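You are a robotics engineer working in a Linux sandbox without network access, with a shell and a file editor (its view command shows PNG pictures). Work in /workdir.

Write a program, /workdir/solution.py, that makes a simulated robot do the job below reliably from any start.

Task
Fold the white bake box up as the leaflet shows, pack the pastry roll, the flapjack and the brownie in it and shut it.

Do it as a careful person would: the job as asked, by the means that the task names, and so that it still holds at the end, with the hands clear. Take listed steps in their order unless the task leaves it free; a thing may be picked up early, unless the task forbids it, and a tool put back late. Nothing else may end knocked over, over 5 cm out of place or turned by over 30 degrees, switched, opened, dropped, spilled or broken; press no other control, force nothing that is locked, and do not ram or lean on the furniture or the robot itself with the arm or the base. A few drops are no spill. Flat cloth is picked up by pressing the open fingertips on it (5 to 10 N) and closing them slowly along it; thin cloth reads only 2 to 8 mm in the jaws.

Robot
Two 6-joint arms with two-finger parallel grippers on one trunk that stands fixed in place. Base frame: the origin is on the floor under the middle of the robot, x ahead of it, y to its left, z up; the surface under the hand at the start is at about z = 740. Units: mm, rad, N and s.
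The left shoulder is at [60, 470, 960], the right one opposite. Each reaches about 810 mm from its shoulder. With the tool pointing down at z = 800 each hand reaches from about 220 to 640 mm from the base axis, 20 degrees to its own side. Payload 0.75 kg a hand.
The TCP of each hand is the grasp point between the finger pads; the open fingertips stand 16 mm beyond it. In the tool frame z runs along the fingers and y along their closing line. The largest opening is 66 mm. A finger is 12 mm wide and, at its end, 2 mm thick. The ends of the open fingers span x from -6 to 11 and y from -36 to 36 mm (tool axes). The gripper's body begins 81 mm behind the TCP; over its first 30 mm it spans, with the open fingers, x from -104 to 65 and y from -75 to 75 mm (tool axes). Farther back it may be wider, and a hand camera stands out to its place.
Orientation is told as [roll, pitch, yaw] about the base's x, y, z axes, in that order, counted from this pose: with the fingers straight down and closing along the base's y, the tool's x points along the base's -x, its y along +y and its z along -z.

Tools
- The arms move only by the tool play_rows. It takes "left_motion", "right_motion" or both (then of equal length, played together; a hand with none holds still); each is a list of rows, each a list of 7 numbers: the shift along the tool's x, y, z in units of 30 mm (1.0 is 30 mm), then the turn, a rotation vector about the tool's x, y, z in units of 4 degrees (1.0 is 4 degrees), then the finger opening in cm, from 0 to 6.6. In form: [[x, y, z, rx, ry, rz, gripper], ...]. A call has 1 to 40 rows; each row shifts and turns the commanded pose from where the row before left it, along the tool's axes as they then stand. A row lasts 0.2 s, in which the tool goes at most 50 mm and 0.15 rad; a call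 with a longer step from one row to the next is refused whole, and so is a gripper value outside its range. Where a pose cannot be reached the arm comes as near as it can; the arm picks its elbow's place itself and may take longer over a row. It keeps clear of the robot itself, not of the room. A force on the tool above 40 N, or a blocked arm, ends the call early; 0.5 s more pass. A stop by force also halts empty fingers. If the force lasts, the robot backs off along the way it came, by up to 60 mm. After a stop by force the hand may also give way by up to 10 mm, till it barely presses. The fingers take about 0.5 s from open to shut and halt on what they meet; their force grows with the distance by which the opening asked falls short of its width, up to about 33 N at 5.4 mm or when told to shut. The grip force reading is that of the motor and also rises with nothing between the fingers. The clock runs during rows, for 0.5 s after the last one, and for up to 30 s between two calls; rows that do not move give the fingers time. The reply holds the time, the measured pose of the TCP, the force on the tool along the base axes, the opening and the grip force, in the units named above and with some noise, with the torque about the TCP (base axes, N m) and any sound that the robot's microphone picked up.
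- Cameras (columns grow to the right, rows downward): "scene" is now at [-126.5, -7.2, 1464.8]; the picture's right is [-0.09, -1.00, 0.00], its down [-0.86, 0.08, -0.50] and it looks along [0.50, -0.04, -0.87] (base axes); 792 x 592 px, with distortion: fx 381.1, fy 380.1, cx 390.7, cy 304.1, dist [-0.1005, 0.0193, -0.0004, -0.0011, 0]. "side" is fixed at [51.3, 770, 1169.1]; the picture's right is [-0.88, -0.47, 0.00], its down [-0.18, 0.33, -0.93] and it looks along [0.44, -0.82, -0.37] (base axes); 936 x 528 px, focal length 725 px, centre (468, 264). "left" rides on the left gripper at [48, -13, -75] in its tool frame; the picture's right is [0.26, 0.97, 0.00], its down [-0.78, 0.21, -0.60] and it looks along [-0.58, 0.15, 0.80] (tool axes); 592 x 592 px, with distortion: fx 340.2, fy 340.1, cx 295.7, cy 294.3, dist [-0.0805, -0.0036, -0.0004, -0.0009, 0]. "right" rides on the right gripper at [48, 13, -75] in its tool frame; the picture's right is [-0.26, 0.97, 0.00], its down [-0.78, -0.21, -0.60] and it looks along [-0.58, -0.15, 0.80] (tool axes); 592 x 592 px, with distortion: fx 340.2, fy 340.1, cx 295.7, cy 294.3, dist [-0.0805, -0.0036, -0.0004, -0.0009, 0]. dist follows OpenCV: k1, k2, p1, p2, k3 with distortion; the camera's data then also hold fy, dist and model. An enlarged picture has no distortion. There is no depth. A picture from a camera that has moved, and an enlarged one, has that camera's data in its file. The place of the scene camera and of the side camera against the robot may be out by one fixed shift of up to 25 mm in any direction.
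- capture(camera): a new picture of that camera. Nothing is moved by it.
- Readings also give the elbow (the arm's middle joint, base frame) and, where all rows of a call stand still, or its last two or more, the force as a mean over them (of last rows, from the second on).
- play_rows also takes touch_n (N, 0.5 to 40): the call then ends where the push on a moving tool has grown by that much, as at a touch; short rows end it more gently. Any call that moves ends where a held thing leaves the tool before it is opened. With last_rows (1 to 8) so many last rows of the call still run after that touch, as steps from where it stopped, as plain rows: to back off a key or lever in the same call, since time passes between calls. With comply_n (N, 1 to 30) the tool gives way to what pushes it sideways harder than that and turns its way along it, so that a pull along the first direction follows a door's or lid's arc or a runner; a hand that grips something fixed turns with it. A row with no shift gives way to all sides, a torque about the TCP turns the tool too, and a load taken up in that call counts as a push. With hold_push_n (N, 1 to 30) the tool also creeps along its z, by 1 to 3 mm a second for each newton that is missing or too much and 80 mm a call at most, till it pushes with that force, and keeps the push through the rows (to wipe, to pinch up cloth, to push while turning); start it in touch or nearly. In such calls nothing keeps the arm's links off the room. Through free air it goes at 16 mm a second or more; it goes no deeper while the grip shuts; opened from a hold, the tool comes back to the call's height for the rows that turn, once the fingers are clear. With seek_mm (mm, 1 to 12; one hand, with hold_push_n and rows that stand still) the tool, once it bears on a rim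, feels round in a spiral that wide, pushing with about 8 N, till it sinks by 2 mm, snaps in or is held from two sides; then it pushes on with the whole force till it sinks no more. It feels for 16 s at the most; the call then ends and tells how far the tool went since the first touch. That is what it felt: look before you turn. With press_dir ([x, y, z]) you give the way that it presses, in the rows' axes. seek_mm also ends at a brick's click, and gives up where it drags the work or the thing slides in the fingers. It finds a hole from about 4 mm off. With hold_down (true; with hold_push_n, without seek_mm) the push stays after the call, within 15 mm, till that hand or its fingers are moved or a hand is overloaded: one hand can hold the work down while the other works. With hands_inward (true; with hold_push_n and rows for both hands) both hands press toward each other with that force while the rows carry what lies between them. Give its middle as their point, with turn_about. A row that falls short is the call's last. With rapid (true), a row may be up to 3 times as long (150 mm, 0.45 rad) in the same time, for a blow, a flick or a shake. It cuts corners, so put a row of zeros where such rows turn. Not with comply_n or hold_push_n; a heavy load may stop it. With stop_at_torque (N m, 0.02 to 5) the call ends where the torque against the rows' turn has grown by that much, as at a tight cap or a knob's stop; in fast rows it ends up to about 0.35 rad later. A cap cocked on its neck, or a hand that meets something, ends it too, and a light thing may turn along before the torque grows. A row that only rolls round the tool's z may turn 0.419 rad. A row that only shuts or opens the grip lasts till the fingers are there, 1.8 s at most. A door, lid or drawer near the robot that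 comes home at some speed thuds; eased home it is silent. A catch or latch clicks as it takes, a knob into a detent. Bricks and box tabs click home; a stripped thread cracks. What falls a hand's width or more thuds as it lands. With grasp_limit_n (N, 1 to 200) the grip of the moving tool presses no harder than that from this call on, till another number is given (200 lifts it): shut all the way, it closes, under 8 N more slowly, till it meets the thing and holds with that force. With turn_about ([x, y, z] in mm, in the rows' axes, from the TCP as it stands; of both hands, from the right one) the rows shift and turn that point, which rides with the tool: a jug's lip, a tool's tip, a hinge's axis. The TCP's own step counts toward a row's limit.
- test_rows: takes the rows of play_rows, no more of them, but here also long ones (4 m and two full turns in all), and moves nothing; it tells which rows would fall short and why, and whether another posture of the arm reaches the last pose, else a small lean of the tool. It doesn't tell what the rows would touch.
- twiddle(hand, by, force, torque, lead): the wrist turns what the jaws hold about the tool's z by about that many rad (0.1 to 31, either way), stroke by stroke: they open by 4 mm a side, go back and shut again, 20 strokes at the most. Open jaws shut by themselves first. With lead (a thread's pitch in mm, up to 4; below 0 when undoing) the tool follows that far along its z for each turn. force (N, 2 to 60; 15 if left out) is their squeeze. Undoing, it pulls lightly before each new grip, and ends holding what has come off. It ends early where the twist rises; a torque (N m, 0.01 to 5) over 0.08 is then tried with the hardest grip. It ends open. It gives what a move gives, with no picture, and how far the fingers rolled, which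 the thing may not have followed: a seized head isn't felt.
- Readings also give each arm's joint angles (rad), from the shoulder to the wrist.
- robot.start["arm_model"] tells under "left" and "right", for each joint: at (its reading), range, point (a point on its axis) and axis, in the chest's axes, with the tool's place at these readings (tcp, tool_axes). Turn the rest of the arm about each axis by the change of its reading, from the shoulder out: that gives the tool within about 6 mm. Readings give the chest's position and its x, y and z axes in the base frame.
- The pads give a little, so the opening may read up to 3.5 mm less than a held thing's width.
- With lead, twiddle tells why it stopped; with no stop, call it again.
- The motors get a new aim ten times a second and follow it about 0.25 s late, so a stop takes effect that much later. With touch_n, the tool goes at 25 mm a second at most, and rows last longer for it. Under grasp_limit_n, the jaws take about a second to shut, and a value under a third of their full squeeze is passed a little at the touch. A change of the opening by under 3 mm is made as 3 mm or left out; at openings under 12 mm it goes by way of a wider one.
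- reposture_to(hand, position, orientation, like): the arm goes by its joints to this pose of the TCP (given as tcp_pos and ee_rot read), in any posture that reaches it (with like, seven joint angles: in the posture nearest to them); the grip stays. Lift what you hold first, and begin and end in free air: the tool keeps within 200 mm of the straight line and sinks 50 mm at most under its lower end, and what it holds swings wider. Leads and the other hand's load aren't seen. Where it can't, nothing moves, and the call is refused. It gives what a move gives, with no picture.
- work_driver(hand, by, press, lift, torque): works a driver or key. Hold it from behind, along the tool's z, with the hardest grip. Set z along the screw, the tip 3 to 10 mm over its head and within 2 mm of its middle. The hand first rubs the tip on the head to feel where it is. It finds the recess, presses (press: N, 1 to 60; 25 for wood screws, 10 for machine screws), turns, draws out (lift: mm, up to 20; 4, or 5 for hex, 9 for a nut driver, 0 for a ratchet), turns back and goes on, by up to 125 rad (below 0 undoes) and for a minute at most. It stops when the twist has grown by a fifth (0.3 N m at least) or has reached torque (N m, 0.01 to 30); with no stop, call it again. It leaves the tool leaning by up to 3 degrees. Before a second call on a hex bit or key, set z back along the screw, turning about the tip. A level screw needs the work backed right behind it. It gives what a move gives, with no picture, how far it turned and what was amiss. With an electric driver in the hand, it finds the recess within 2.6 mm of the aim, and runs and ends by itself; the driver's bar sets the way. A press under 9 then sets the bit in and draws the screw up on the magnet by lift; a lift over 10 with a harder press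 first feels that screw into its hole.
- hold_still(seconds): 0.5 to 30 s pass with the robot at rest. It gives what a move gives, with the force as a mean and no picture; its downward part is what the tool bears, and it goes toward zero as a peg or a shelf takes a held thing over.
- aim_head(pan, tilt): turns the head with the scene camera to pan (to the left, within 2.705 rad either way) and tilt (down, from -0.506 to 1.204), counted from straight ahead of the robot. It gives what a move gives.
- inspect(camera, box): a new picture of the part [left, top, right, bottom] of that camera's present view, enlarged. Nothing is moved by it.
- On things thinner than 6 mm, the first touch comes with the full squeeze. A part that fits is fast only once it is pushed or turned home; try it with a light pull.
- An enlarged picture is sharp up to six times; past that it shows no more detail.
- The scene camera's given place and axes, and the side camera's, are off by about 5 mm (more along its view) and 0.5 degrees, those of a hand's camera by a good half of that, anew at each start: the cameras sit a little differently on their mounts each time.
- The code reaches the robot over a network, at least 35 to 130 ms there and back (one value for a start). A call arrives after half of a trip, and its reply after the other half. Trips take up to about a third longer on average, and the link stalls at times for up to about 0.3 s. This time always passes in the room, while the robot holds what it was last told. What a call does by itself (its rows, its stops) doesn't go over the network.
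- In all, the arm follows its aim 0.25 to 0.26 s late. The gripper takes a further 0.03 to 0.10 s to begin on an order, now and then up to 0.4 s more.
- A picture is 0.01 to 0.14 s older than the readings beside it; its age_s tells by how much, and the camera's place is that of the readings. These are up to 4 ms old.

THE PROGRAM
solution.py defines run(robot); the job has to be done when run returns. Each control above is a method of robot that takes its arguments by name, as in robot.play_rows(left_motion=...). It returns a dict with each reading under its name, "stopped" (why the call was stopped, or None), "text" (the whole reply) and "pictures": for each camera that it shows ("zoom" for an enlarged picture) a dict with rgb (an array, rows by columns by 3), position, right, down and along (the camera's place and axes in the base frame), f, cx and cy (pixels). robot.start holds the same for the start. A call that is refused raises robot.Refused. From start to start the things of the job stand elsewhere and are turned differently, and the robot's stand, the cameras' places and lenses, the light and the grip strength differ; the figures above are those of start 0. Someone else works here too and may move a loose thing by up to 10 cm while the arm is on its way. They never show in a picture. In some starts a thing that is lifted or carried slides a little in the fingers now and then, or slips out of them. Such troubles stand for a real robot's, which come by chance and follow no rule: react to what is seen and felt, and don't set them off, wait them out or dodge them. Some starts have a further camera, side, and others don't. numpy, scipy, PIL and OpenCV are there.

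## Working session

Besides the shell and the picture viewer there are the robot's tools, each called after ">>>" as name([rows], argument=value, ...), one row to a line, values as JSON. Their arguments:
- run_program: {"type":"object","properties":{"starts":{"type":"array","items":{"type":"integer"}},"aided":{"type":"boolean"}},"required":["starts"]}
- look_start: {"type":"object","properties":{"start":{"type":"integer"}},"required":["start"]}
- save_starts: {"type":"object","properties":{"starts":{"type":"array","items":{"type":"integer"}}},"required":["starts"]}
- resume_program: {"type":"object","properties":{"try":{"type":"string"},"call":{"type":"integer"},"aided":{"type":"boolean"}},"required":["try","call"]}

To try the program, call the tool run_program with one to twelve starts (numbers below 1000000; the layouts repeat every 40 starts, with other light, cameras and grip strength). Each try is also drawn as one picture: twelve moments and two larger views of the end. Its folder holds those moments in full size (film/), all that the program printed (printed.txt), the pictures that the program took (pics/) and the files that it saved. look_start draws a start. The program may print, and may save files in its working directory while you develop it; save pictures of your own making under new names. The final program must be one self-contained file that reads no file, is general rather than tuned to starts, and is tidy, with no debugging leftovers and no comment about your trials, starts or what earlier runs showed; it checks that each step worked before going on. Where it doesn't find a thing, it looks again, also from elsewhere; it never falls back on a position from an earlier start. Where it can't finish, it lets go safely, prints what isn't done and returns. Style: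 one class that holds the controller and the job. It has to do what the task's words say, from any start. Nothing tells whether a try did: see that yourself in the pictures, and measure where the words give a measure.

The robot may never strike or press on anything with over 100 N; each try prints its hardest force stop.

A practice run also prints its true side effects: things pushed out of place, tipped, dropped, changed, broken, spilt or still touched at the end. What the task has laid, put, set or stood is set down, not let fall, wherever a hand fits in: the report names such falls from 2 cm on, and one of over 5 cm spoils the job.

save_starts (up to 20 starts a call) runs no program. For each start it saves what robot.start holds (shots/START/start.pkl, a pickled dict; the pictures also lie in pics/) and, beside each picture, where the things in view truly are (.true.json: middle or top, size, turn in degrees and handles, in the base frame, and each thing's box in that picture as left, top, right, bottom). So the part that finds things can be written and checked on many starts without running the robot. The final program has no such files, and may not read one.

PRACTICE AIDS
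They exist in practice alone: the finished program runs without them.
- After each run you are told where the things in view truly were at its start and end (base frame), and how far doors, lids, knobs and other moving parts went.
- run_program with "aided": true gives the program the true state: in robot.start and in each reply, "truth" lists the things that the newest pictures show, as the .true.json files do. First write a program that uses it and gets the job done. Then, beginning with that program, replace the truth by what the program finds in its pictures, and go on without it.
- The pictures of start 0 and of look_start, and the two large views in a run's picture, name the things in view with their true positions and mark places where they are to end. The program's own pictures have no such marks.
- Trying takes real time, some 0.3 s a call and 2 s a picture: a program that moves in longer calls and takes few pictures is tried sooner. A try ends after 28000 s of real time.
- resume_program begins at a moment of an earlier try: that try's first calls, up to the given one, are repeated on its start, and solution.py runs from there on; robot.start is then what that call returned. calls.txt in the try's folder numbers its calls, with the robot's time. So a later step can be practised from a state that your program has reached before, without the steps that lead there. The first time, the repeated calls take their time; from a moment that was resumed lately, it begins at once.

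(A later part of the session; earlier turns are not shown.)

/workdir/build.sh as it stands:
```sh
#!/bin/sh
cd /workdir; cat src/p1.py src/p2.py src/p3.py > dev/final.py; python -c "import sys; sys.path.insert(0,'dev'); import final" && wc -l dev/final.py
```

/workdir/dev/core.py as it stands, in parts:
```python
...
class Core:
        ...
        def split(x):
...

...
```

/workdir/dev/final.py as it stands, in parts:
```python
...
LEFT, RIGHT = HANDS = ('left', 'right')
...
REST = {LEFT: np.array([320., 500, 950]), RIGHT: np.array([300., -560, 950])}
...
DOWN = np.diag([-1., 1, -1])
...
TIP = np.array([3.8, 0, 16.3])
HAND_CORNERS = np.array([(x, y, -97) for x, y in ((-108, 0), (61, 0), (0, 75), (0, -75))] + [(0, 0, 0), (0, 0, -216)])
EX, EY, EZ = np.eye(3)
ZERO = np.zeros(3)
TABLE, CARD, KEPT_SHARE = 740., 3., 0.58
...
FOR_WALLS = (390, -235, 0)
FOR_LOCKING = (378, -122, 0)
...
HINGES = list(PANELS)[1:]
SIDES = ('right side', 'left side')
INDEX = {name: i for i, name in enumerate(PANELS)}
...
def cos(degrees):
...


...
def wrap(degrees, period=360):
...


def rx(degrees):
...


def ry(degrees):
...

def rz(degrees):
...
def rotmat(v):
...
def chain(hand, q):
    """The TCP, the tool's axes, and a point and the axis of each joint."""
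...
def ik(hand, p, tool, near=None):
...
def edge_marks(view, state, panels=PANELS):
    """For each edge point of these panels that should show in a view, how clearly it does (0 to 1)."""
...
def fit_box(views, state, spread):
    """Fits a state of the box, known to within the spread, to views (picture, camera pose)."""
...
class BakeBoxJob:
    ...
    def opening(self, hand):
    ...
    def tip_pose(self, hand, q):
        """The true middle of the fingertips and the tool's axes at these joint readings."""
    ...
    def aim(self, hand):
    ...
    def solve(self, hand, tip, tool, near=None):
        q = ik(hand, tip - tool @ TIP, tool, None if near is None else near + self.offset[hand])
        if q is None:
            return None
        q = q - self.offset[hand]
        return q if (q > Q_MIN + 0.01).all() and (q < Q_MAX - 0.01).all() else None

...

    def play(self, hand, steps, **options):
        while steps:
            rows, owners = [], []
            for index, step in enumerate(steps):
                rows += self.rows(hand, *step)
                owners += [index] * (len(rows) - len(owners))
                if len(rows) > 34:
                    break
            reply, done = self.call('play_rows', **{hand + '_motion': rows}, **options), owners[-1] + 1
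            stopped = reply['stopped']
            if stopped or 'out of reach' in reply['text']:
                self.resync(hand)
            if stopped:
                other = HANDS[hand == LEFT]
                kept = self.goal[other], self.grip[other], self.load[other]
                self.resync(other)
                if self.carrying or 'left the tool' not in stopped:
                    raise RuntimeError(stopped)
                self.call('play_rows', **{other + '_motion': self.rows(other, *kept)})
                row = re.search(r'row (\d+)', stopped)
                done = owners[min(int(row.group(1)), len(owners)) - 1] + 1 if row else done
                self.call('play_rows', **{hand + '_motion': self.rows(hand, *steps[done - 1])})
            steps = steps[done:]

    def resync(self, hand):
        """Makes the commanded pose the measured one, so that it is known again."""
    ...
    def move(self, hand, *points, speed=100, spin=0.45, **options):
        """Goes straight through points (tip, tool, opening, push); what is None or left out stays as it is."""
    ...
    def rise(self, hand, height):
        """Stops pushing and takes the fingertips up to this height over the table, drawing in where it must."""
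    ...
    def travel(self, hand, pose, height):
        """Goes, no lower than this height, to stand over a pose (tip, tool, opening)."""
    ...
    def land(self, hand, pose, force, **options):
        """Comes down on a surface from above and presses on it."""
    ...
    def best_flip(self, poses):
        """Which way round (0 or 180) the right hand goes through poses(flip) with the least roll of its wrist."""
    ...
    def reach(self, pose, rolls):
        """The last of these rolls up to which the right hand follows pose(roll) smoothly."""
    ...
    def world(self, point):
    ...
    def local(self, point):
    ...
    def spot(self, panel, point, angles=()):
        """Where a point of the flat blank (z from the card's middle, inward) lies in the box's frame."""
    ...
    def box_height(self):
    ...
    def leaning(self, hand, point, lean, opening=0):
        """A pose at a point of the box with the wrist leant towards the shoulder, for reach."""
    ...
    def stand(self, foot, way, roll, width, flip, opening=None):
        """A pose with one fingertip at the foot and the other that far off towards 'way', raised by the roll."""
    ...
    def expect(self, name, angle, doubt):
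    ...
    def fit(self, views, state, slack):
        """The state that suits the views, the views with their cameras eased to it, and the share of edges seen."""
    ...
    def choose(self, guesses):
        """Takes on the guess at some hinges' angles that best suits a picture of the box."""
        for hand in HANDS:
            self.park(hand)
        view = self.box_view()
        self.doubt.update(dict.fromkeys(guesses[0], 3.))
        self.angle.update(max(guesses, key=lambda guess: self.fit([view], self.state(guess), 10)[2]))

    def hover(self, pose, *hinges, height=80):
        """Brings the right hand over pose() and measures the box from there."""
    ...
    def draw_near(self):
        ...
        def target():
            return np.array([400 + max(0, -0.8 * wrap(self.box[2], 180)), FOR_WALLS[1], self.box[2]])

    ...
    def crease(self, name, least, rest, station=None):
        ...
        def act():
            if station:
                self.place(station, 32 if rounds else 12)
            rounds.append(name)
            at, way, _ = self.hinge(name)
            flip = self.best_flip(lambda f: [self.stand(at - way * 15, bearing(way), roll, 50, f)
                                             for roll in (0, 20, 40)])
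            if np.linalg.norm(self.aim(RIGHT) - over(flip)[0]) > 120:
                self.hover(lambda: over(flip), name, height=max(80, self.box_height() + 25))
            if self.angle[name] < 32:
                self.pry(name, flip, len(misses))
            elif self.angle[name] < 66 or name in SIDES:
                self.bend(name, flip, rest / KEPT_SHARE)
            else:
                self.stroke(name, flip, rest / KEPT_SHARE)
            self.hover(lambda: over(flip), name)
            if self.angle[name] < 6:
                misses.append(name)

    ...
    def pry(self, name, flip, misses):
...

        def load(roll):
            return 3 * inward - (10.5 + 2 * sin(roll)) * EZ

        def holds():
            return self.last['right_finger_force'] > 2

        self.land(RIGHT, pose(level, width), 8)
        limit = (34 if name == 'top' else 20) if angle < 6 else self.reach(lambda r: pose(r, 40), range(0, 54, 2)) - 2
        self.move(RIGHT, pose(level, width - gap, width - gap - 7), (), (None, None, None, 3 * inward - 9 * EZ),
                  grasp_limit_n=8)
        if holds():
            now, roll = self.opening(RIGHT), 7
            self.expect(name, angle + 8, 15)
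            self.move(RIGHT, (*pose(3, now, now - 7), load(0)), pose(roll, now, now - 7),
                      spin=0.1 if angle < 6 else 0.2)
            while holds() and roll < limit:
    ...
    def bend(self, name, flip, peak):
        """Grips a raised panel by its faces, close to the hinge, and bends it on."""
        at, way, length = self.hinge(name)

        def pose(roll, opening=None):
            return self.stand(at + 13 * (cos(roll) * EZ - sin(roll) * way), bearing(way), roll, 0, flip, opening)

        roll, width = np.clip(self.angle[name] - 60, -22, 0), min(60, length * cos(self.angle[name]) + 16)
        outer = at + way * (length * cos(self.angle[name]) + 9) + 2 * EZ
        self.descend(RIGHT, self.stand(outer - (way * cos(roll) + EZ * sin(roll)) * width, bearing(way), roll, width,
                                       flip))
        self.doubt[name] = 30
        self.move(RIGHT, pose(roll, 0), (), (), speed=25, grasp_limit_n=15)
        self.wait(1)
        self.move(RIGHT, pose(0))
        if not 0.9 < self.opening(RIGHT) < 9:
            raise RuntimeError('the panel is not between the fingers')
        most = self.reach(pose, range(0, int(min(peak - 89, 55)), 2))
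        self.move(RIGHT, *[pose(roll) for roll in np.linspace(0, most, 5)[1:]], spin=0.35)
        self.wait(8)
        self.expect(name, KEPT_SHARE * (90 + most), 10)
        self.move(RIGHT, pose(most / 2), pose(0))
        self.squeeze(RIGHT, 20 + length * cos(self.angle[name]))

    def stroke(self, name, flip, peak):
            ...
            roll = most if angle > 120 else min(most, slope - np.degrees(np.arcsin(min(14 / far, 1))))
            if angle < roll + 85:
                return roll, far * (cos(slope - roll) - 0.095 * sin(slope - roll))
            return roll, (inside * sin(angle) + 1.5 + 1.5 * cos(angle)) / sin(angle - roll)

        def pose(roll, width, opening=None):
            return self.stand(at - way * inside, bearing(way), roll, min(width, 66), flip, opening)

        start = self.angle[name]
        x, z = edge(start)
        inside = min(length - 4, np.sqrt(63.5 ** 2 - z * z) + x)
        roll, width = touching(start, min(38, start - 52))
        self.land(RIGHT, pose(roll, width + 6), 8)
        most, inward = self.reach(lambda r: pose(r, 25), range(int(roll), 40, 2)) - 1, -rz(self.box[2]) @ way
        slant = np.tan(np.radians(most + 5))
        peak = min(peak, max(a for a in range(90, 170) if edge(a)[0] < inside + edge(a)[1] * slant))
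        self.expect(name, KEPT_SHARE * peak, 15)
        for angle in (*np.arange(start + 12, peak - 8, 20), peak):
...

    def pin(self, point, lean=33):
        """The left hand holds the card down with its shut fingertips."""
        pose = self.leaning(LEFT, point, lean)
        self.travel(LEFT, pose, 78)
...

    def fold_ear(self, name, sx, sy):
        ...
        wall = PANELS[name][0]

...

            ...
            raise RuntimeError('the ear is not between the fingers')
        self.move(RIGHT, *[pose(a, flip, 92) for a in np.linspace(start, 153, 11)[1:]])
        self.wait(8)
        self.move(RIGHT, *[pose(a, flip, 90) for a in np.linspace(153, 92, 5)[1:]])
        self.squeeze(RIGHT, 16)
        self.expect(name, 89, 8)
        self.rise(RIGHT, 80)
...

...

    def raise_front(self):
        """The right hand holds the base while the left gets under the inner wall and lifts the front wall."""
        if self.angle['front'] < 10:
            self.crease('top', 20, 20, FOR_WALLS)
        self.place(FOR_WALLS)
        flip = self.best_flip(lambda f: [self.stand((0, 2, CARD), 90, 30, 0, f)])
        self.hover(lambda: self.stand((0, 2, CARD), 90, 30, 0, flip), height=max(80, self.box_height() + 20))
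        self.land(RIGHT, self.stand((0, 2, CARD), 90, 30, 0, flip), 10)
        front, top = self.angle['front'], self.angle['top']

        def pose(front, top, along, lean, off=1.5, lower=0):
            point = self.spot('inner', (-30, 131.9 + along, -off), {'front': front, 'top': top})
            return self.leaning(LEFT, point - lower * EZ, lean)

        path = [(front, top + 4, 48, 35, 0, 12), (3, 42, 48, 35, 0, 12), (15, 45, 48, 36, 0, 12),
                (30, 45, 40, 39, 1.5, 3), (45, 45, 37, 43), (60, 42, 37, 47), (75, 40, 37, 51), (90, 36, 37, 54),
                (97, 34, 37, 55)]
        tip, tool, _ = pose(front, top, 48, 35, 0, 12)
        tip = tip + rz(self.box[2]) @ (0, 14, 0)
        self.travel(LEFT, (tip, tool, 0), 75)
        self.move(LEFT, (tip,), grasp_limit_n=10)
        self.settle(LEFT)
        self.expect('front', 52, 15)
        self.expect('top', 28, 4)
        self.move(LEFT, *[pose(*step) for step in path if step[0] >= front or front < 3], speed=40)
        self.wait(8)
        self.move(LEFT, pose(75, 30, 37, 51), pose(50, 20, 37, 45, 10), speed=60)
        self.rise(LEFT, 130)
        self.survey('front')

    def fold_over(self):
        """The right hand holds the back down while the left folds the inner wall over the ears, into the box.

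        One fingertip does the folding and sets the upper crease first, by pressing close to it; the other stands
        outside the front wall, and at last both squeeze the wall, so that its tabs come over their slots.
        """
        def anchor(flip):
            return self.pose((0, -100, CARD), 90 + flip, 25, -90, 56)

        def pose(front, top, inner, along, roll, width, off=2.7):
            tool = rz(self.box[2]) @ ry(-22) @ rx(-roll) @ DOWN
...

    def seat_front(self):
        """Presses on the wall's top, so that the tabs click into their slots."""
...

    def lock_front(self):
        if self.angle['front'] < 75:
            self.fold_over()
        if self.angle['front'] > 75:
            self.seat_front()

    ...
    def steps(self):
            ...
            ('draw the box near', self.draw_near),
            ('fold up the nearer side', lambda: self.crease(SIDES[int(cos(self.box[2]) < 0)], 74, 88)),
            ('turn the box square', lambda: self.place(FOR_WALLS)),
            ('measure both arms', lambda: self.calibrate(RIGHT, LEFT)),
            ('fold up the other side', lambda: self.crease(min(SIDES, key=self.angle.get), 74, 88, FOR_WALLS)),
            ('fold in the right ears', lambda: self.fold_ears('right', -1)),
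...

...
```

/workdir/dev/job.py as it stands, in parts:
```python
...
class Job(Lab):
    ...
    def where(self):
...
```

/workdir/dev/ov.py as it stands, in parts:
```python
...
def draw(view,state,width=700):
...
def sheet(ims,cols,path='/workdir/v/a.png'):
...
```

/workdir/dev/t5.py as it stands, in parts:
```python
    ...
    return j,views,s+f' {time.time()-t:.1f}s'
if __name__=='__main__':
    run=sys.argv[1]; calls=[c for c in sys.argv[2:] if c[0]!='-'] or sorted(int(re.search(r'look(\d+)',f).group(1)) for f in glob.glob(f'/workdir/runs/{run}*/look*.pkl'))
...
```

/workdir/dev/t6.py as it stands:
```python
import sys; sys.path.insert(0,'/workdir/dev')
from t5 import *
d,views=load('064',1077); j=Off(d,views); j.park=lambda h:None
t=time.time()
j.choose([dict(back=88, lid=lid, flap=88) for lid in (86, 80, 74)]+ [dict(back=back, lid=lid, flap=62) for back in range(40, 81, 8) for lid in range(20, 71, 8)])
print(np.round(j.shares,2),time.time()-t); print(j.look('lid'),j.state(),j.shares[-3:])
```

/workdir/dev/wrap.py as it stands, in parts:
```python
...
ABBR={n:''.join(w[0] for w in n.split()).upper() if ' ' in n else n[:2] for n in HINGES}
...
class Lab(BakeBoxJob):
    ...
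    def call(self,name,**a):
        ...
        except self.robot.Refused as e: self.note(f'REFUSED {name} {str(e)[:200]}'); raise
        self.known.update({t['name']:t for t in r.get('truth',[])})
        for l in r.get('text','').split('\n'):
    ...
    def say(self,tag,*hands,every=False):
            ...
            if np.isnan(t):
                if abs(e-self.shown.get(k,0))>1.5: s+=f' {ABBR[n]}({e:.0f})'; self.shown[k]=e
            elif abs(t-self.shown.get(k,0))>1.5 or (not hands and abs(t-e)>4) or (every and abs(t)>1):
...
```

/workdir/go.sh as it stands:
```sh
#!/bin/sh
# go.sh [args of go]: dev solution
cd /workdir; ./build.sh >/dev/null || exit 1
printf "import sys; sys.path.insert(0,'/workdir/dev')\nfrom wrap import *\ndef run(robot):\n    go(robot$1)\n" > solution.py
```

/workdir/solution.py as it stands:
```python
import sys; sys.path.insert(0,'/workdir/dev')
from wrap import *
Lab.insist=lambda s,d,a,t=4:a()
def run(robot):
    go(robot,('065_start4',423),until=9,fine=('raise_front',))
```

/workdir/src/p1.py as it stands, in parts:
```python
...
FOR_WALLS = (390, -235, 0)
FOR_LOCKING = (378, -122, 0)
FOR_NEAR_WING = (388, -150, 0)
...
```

```bash
cd /workdir && cat > dev/t8.py <<'E'
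import sys; sys.path.insert(0,'/workdir/dev')
from t5 import *
ims=[]
for a in sys.argv[1:]:
    run,c=a.split('/'); d,views=load(run,c); T=np.where(np.isnan(d['true']),d['after'],d['true']); T[:3]=d['after'][:3]
    ims.append(draw(fit_box(views[:1],T,np.r_[2,2,1,np.zeros(len(HINGES))])[1][0],T,640))
sheet(ims,2)
E
python dev/t8.py 065_start0/496 065_start39/496 065_start0/441 060_start7/573
```

```text
(no output)
```

View /workdir/v/a.png

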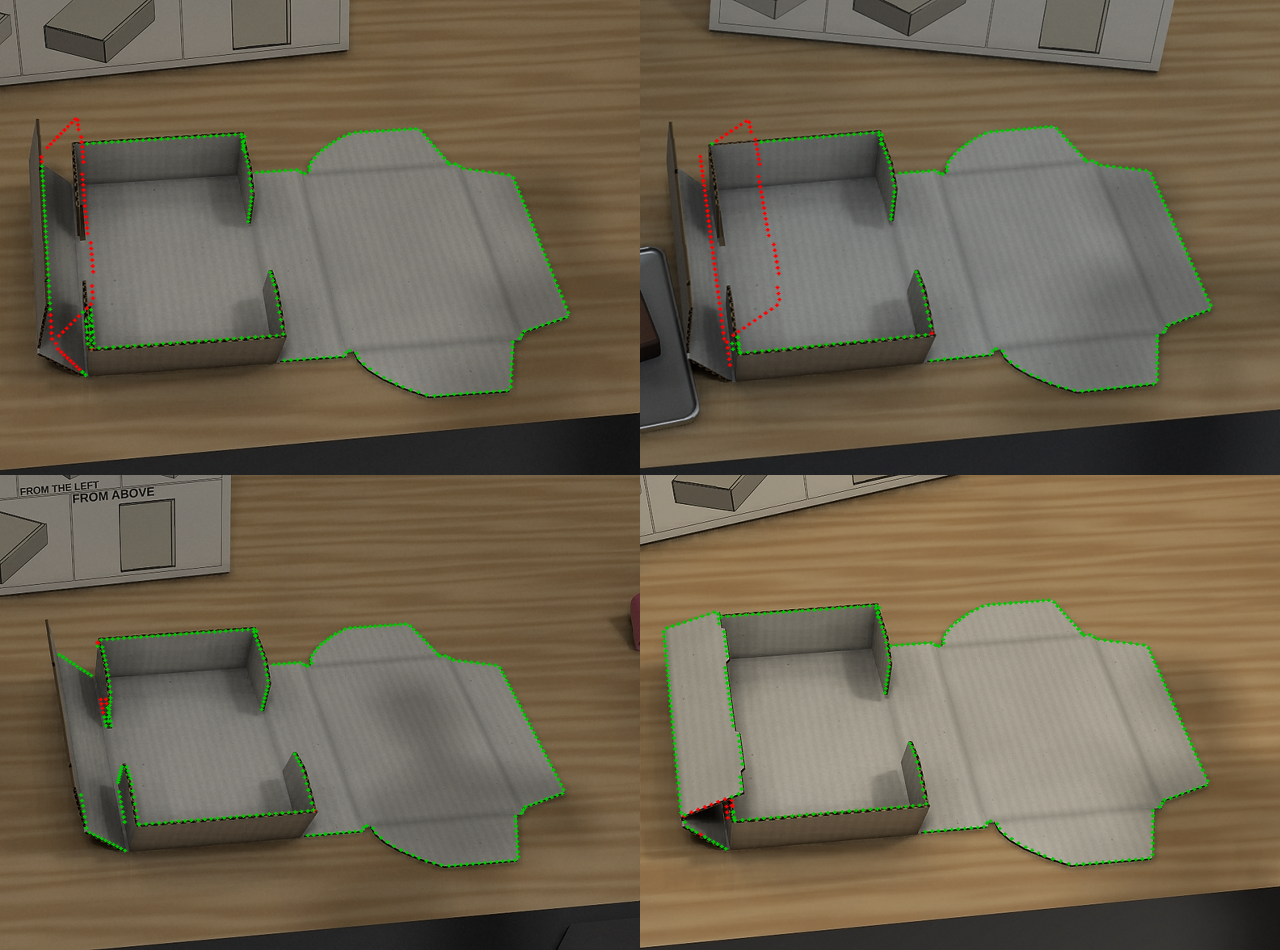

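```bash
cd /workdir && python - <<'E'
def rep(f,a,b,n=1):
    s=open(f).read(); assert s.count(a)>=1,(f,a); open(f,'w').write(s.replace(a,b) if n==0 else s.replace(a,b,n))
p2,p3='src/p2.py','src/p3.py'
rep(p2,'''        q = ik(hand, tip - tool @ TIP, tool, None if near is None else near + self.offset[hand])
        if q is None:
            return None
        q = q - self.offset[hand]
''','''        """The joint readings for a pose, with the tool leant off the wrist's singular line; None out of reach."""
        while True:
            q = ik(hand, tip - tool @ TIP, tool, None if near is None else near + self.offset[hand])
            if q is None:
                return None
            q = q - self.offset[hand]
            if abs(q[4]) > 0.15:
                break
            tool = rotmat(np.copysign(0.01, q[4]) * chain(hand, q + self.offset[hand])[3][4]) @ tool
''')
rep(p2,"        while True:\n            q = ik(","        for _ in range(25):\n            q = ik(")
rep(p2,'''    def play(self, hand, steps, **options):
        while steps:
''','''    def play(self, hand, steps, **options):
        """Plays steps (joint angles, opening, push), going on where a call ends early for a harmless reason."""
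        shortfalls = 0
        while steps:
''')
rep(p2,'''            stopped = reply['stopped']
            if stopped or 'out of reach' in reply['text']:
                self.resync(hand)
''','''            stopped, short = reply['stopped'], re.search(r'out of reach.*?row (\\d+)', reply['text'])
            if stopped or short:
                self.resync(hand)
            if short:
                done, shortfalls = owners[min(int(short.group(1)), len(owners)) - 1] + 1, shortfalls + 1
                if shortfalls > 5:
                    raise RuntimeError(f'the {hand} arm cannot follow')
''')
rep(p2,'''        self.angle.update(max(guesses, key=lambda guess: self.fit([view], self.state(guess), 10)[2]))
''','''        fits = [self.fit([view], self.state(guess), 8) for guess in guesses]
        state = max(fits, key=lambda fit: (edge_marks(fit[1][0], fit[0]) - 0.5).sum())[0]
        self.angle.update({name: state[2 + INDEX[name]] for name in guesses[0]})
''')
rep(p3,"np.array([400 + max(0,","np.array([408 + max(0,")
rep(p3,'''            if self.angle[name] < 32:
''','''            if self.angle[name] < (29 if len(rounds) < 5 else 22):
''')
rep(p3,"elif self.angle[name] < 66 or name in SIDES:","elif self.angle[name] < 66:")
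rep(p3,"limit = (34 if name == 'top' else 20) if angle < 6 else self.reach(lambda r: pose(r, 40), range(0, 54, 2)) - 2",
"limit = min(self.reach(lambda r: pose(r, 40), range(0, 54, 2)) - 2, 40 if name == 'top' else 20 + 6 * angle)")
rep(p3,"np.clip(self.angle[name] - 60, -22, 0)","np.clip(self.angle[name] - 60, -17, 0)")
rep(p3,"speed=25, grasp_limit_n=15)\n        self.wait(1)","speed=25, grasp_limit_n=24)\n        self.wait(1)")
rep(p3,"if not 0.9 < self.opening(RIGHT) < 9:","if not 0.9 < self.opening(RIGHT) < 18:")
rep(p3,"""        self.wait(8)
        self.expect(name, KEPT_SHARE * (90 + most), 10)""","""        self.wait(25 if name in SIDES else 8)
        self.expect(name, KEPT_SHARE * (90 + most), 10)""")
# ears
rep(p3,"        start = self.angle[name]\n        flip = self.best_flip(lambda f: [pose(a, f) for a in np.linspace(start, 153, 6)])","        start, peak = self.angle[name], 148 - 5 * sy\n        flip = self.best_flip(lambda f: [pose(a, f) for a in np.linspace(start, peak, 6)])")
rep(p3,"np.linspace(start, 153, 11)","np.linspace(start, peak, 11)")
rep(p3,"np.linspace(153, 92, 5)","np.linspace(peak, 0.6 * peak, 5)")
rep(p3,"self.expect(name, 89, 8)","self.expect(name, KEPT_SHARE * peak, 8)")
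s=open(p3).read()
a=s.index("    def raise_front(self):"); b=s.index("    def seat_front(self):")
s=s[:a]+'''    def raise_front(self):
        """The right hand holds the base while the left gets under the inner wall and lifts the front wall."""
        if self.angle['front'] < 10:
            self.crease('top', 15, 20, FOR_WALLS)
        self.place(FOR_WALLS, 20)
        flip = self.best_flip(lambda f: [self.stand((0, 2, CARD), 90, 30, 0, f)])
        self.hover(lambda: self.stand((0, 2, CARD), 90, 30, 0, flip), height=max(80, self.box_height() + 20))
        self.land(RIGHT, self.stand((0, 2, CARD), 90, 30, 0, flip), 11)
        _, y, z = self.spot('inner', (0, 180, 0))
        path = [(y + 14, max(6, z - 20)), (y - 6, max(9, z - 20)), (158, 21), (139, 29), (121, 35), (104, 38),
                (88, 40), (76, 41)]
        first, *poses = [self.leaning(LEFT, (-20, *point), 36) for point in path if point[0] <= y + 14]
        self.travel(LEFT, first, 75)
        self.move(LEFT, first, grasp_limit_n=10)
        self.settle(LEFT)
        self.expect('front', 52, 15)
        self.expect('top', self.angle['top'] + 4, 4)
        self.move(LEFT, *poses, speed=40)
        self.wait(8)
        self.move(LEFT, poses[-2], self.leaning(LEFT, (-20, 140, 35), 36), speed=60)
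        self.rise(LEFT, 130)
        self.survey('front')

    def fold_over(self):
        """The right hand holds the back down while the left folds the inner wall over the ears, into the box.

        One fingertip keeps the front wall upright from outside while the other does the folding; that one sets the
        upper crease first, by pressing close to it. Then both squeeze the wall, so that its tabs come over their
        slots, and roll, which draws the inner wall down into them.
        """
        def anchor(flip):
            return self.pose((0, -100, CARD), 90 + flip, 25, -90, 56)

        def pose(inside, roll, width):
            tool = rz(self.box[2]) @ ry(min(0.4 * roll, 1.2 * roll) - 20) @ rx(-roll) @ DOWN
            return self.world(inside) + tool[:, 1] * width / 2, tool, width

        def folding(force, top, inner, along, roll):
            inside = self.spot('inner', (-15, 131.9 + along, -2.5), {'front': 90, 'top': top, 'inner': inner})
            return (*pose(inside, roll, (75.5 - inside[1]) / cos(roll)), -force * EZ)

        self.place(FOR_LOCKING, 10)
        flip = self.best_flip(lambda f: [anchor(f)])
        self.hover(lambda: anchor(flip), height=125)
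        self.land(RIGHT, anchor(flip), 10)
        self.look()
        first = pose((-15, self.spot('inner', (0, 165, 0))[1] + 16, 74), 42, 56)
        self.travel(LEFT, first, 115)
        self.move(LEFT, first, grasp_limit_n=200)
        self.settle(LEFT)
        self.doubt.update(dict.fromkeys(('front', 'top', 'inner'), 25))
        self.move(LEFT, pose((-15, 75, 78), 42, 56), folding(0, 62, 0, 37, 42), speed=40)
        self.move(LEFT, folding(5, 82, 0, 25, 30), speed=40)
        self.move(LEFT, folding(10, 104, 0, 16, 22), speed=30)
        self.wait(8)
        for step in ((9, 100, 12, 25, 12), (6, 98, 35, 33, 0), (3, 97, 55, 38, 0)):
            self.move(LEFT, folding(*step), speed=40)
        inside = (-15, 65.5, 15)
        self.move(LEFT, (*pose(inside, 0, 10)[:2], 0, -5 * EZ), (), (), speed=30)
        self.move(LEFT, (*pose(inside, -9, 14)[:2], 0, -9 * EZ), (), spin=0.15)
        self.wait(3)
        self.move(LEFT, (*pose(inside, 0, 10)[:2], 12, -4 * EZ), (None, None, 45, ZERO), ())
        self.rise(LEFT, 120)
        self.doubt.update(dict.fromkeys(SIDES, 4))
        self.measure_front()

    def measure_front(self):
        self.choose([dict(front=90, top=82, inner=98)] + [
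            dict(front=front, top=top, inner=inner) for front in (50, 58, 66, 74)
            for top, inner in ((25, 0), (40, 5), (55, 10), (60, 25), (60, 45), (60, 65))])
        self.survey()

'''+s[b:]
s=s.replace('''        if self.angle['front'] < 75:
            self.fold_over()
        if self.angle['front'] > 75:
''','''        if self.doubt['inner'] > 5:
            self.measure_front()
        if self.angle['front'] < 80:
            self.fold_over()
        if self.angle['front'] > 80:
''')
s=s.replace('''            ('fold up the nearer side', lambda: self.crease(SIDES[int(cos(self.box[2]) < 0)], 74, 88)),''','''            ('fold up the nearer side', lambda: self.crease(SIDES[int(cos(self.box[2]) < 0)], 86, 88)),''')
s=s.replace('''lambda: self.crease(min(SIDES, key=self.angle.get), 74, 88, FOR_WALLS)),''','''self.fold_other_side),''')
s=s.replace('''    def pin(self, point, lean=33):''','''    def fold_other_side(self):
        name = min(SIDES, key=self.angle.get)
        self.crease(name, 86, 88, FOR_WALLS + (25 * EX if name == 'right side' else ZERO))

    def pin(self, point, lean=33):''')
open(p3,'w').write(s)
w='dev/wrap.py'
rep(w,"self.known.update({t['name']:t for t in r.get('truth',[])})","if 'truth' in r: self.known={t['name']:t for t in r['truth']}")
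rep(w,"""                if abs(e-self.shown.get(k,0))>1.5: s+=f' {ABBR[n]}({e:.0f})'; self.shown[k]=e""","""                if not hands and abs(e-self.shown.get(k,0))>1.5: s+=f' {ABBR[n]}({e:.0f})'; self.shown[k]=e""")
E
./build.sh; python dev/t6.py; cat > dev/t9.py <<'E'
import sys; sys.path.insert(0,'/workdir/dev')
from final import *
np.set_printoptions(precision=2,suppress=True,linewidth=200)
class Dry(BakeBoxJob):
    def __init__(s,box,**ang):
        s.offset={h:np.zeros(6) for h in HANDS}; s.box=np.array(box,float); s.angle=dict.fromkeys(HINGES,0.); s.angle.update({k.replace('_',' '):v for k,v in ang.items()}); s.doubt=dict.fromkeys(HINGES,0.)
        s.goal={h:s.solve(h,REST[h],DOWN) for h in HANDS}; s.grip={h:66. for h in HANDS}; s.load={h:ZERO for h in HANDS}; s.last={'left_opening':3,'right_opening':3,'right_finger_force':5}
    def play(s,hand,steps,**o):
        Q=np.array([x[0] for x in steps]); s.goal[hand],s.grip[hand],s.load[hand]=steps[-1]
        f=sys._getframe(2).f_code.co_name
        low=min((s.tip_pose(hand,q)[0][2]+(HAND_CORNERS@s.tip_pose(hand,q)[1][2]).min()) for q in Q)-TABLE
        body=s.aim(hand)+HAND_CORNERS@s.tip_pose(hand,Q[-1])[1].T
        if hand==LEFT or '-r' in sys.argv: print(f,hand[0],s.local(s.aim(hand)).round(),'w%.0f'%s.grip[hand],Q[-1],'q5min %.2f q2max %.2f'%(np.abs(Q[:,4]).min(),Q[:,1].max()),'body z %.0f'%(body[:4,2].min()-TABLE))
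    def settle(s,h): pass
    def wait(s,t): pass
    def look(s,*a,**k): return True
    def survey(s,*a): pass
    def choose(s,*a): pass
    def place(s,*a): pass
    def crease(s,*a): pass
if __name__=='__main__':
    Dry(FOR_WALLS,top=18).raise_front(); print()
    Dry(np.array(FOR_LOCKING)+(6,-8,0),top=25,front=53).fold_over()
E
python dev/t9.py
```

```text
1624 dev/final.py
[1. 1. 1. 0. 0. 0. 0. 0. 0. 0. 0. 0. 0. 0. 0. 0. 0. 0. 0. 0. 0. 0. 0. 0. 0. 0. 0. 0. 0. 0. 0. 0. 0. 0. 0. 0. 0. 0. 0. 0. 0. 0. 0. 0. 0.] 3.4043400287628174
True [ 359. -132.   19.   88.   92.   92.   88.   84.   88.   89.   90.   89.   90.   91.   90.   90.   95.] [np.float64(0.9748427672955975), np.float64(0.9811320754716981), np.float64(0.9748427672955975)]
travel l [-20. 191.  75.] w0 [ 1.03  0.65  1.53  0.    0.34 -0.  ] q5min 0.34 q2max 0.65 body z 118
raise_front l [-20. 191.   6.] w0 [ 1.03  0.79  1.52  0.    0.19 -0.  ] q5min 0.19 q2max 0.79 body z 49
raise_front l [-20.  76.  41.] w0 [ 1.11  1.07  0.82  0.    0.63 -0.  ] q5min 0.21 q2max 1.07 body z 84
raise_front l [-20. 140.  35.] w0 [1.07 0.86 1.27 0.   0.38 0.  ] q5min 0.38 q2max 1.04 body z 78
rise l [-20. 140. 130.] w0 [1.07 0.7  1.23 0.   0.59 0.  ] q5min 0.38 q2max 0.86 body z 173

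travel l [-14. 150. 115.] w56 [ 0.79  0.48  1.74  1.    0.56 -0.01] q5min 0.56 q2max 0.48 body z 137
fold_over l [-14. 150.  55.] w56 [ 0.79  0.61  1.75  1.23  0.49 -0.28] q5min 0.49 q2max 0.61 body z 77
fold_over l [-14.  56.  58.] w52 [0.92 0.79 1.38 0.9  0.5  0.19] q5min 0.48 q2max 0.79 body z 80
fold_over l [-14.  59.  50.] w38 [0.98 0.81 1.28 0.33 0.57 0.71] q5min 0.50 q2max 0.81 body z 96
fold_over l [-14.  63.  45.] w26 [1.03 0.84 1.19 0.06 0.68 0.95] q5min 0.62 q2max 0.84 body z 106
fold_over l [-14.  59.  41.] w33 [ 1.09  0.94  0.99 -0.17  0.92  1.14] q5min 0.75 q2max 0.94 body z 117
fold_over l [-15.  59.  31.] w34 [ 1.16  1.13  0.63 -0.34  1.25  1.24] q5min 1.02 q2max 1.13 body z 101
fold_over l [-15.  61.  20.] w28 [ 1.15  1.13  0.67 -0.34  1.21  1.25] q5min 1.21 q2max 1.13 body z 90
fold_over l [-15.  71.  15.] w0 [ 1.15  1.09  0.78 -0.35  1.15  1.27] q5min 1.15 q2max 1.11 body z 85Traceback (most recent call last):
  File "/workdir/dev/t9.py", line 23, in <module>
    Dry(np.array(FOR_LOCKING)+(6,-8,0),top=25,front=53).fold_over()
    ~~~~~~~~~~~~~~~~~~~~~~~~~~~~~~~~~~~~~~~~~~~~~~~~~~~~~~~~~~~~~^^
  File "/workdir/dev/final.py", line 1348, in fold_over
    self.move(LEFT, (*pose(inside, -9, 14)[:2], 0, -9 * EZ), (), spin=0.15)
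    ~~~~~~~~~^^^^^^^^^^^^^^^^^^^^^^^^^^^^^^^^^^^^^^^^^^^^^^^^^^^^^^^^^^^^^^
  File "/workdir/dev/final.py", line 715, in move
    raise RuntimeError(f'the {hand} hand cannot reach {np.round(new[0])}')
RuntimeError: the left hand cannot reach [368. -58. 756.]
```

```bash
cd /workdir && sed -i 's/ry(min(0.4 \* roll, 1.2 \* roll) - 20)/ry(min(0.5 * roll, 0.8 * roll) - 25)/; s/(-15, 131.9 + along, -2.5)/(-25, 131.9 + along, -2.7)/; s/pose((-15, self.spot/pose((-25, self.spot/; s/pose((-15, 75, 78)/pose((-25, 75, 78)/; s/inside = (-15, 65.5, 15)/inside = (-25, 65.5, 16)/' src/p3.py && sed -i 's/FOR_LOCKING = (378, -122, 0)/FOR_LOCKING = (368, -122, 0)/' src/p1.py && ./build.sh && python dev/t9.py | tail -14
```

```text
1624 dev/final.py
rise l [-20. 140. 130.] w0 [1.07 0.7  1.23 0.   0.59 0.  ] q5min 0.38 q2max 0.86 body z 173

travel l [-24. 150. 115.] w56 [ 0.82  0.45  1.81  1.04  0.5  -0.05] q5min 0.50 q2max 0.45 body z 137
fold_over l [-24. 150.  55.] w56 [ 0.82  0.58  1.82  1.32  0.45 -0.35] q5min 0.45 q2max 0.58 body z 77
fold_over l [-24.  56.  58.] w52 [0.95 0.75 1.46 0.94 0.44 0.15] q5min 0.43 q2max 0.75 body z 80
fold_over l [-23.  59.  51.] w38 [1.03 0.77 1.36 0.28 0.49 0.77] q5min 0.43 q2max 0.77 body z 96
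fold_over l [-24.  63.  45.] w26 [ 1.08  0.79  1.29 -0.03  0.61  1.05] q5min 0.54 q2max 0.79 body z 105
fold_over l [-24.  59.  41.] w33 [ 1.14  0.88  1.1  -0.28  0.84  1.26] q5min 0.68 q2max 0.88 body z 111
fold_over l [-25.  58.  31.] w34 [ 1.22  1.05  0.81 -0.45  1.16  1.37] q5min 0.94 q2max 1.05 body z 93
fold_over l [-25.  61.  20.] w28 [ 1.21  1.06  0.84 -0.45  1.12  1.39] q5min 1.12 q2max 1.06 body z 82
fold_over l [-25.  70.  16.] w0 [ 1.21  1.03  0.92 -0.47  1.08  1.41] q5min 1.08 q2max 1.04 body z 78
fold_over l [-26.  72.  17.] w0 [ 1.26  1.17  0.67 -0.6   1.33  1.46] q5min 1.11 q2max 1.17 body z 65
fold_over l [-25.  70.  16.] w45 [ 1.21  1.03  0.92 -0.47  1.08  1.41] q5min 1.08 q2max 1.12 body z 78
rise l [-25.  70. 120.] w45 [ 1.21  0.88  0.84 -0.43  1.28  1.3 ] q5min 1.08 q2max 1.03 body z 182
```

```bash
cd /workdir && sed -i 's/ry(min(0.5 \* roll, 0.8 \* roll) - 25)/ry(min(0.5 * roll, roll) - 25)/' src/p3.py && python - <<'E'
s=open('/workdir/src/p3.py').read()
s=s.replace("""        self.move(LEFT, (*pose(inside, -9, 14)[:2], 0, -9 * EZ), (), spin=0.15)
""","""        roll = min(roll for roll in range(-9, 1) if not roll or self.solve(LEFT, *pose(inside, roll - 1, 14)[:2]) is not None)
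        self.move(LEFT, (*pose(inside, roll, 14)[:2], 0, -9 * EZ), (), spin=0.15)
""")
open('/workdir/src/p3.py','w').write(s)
E
./go.sh ",until=10,fine=('raise_front','fold_over')"; python dev/t9.py | tail -3
```

```text
fold_over l [-26.  72.  17.] w0 [ 1.27  1.17  0.69 -0.63  1.32  1.5 ] q5min 1.10 q2max 1.17 body z 62
fold_over l [-25.  71.  16.] w45 [ 1.21  1.03  0.92 -0.47  1.08  1.41] q5min 1.08 q2max 1.11 body z 78
rise l [-25.  71. 120.] w45 [ 1.21  0.88  0.84 -0.43  1.28  1.3 ] q5min 1.08 q2max 1.03 body z 182
```

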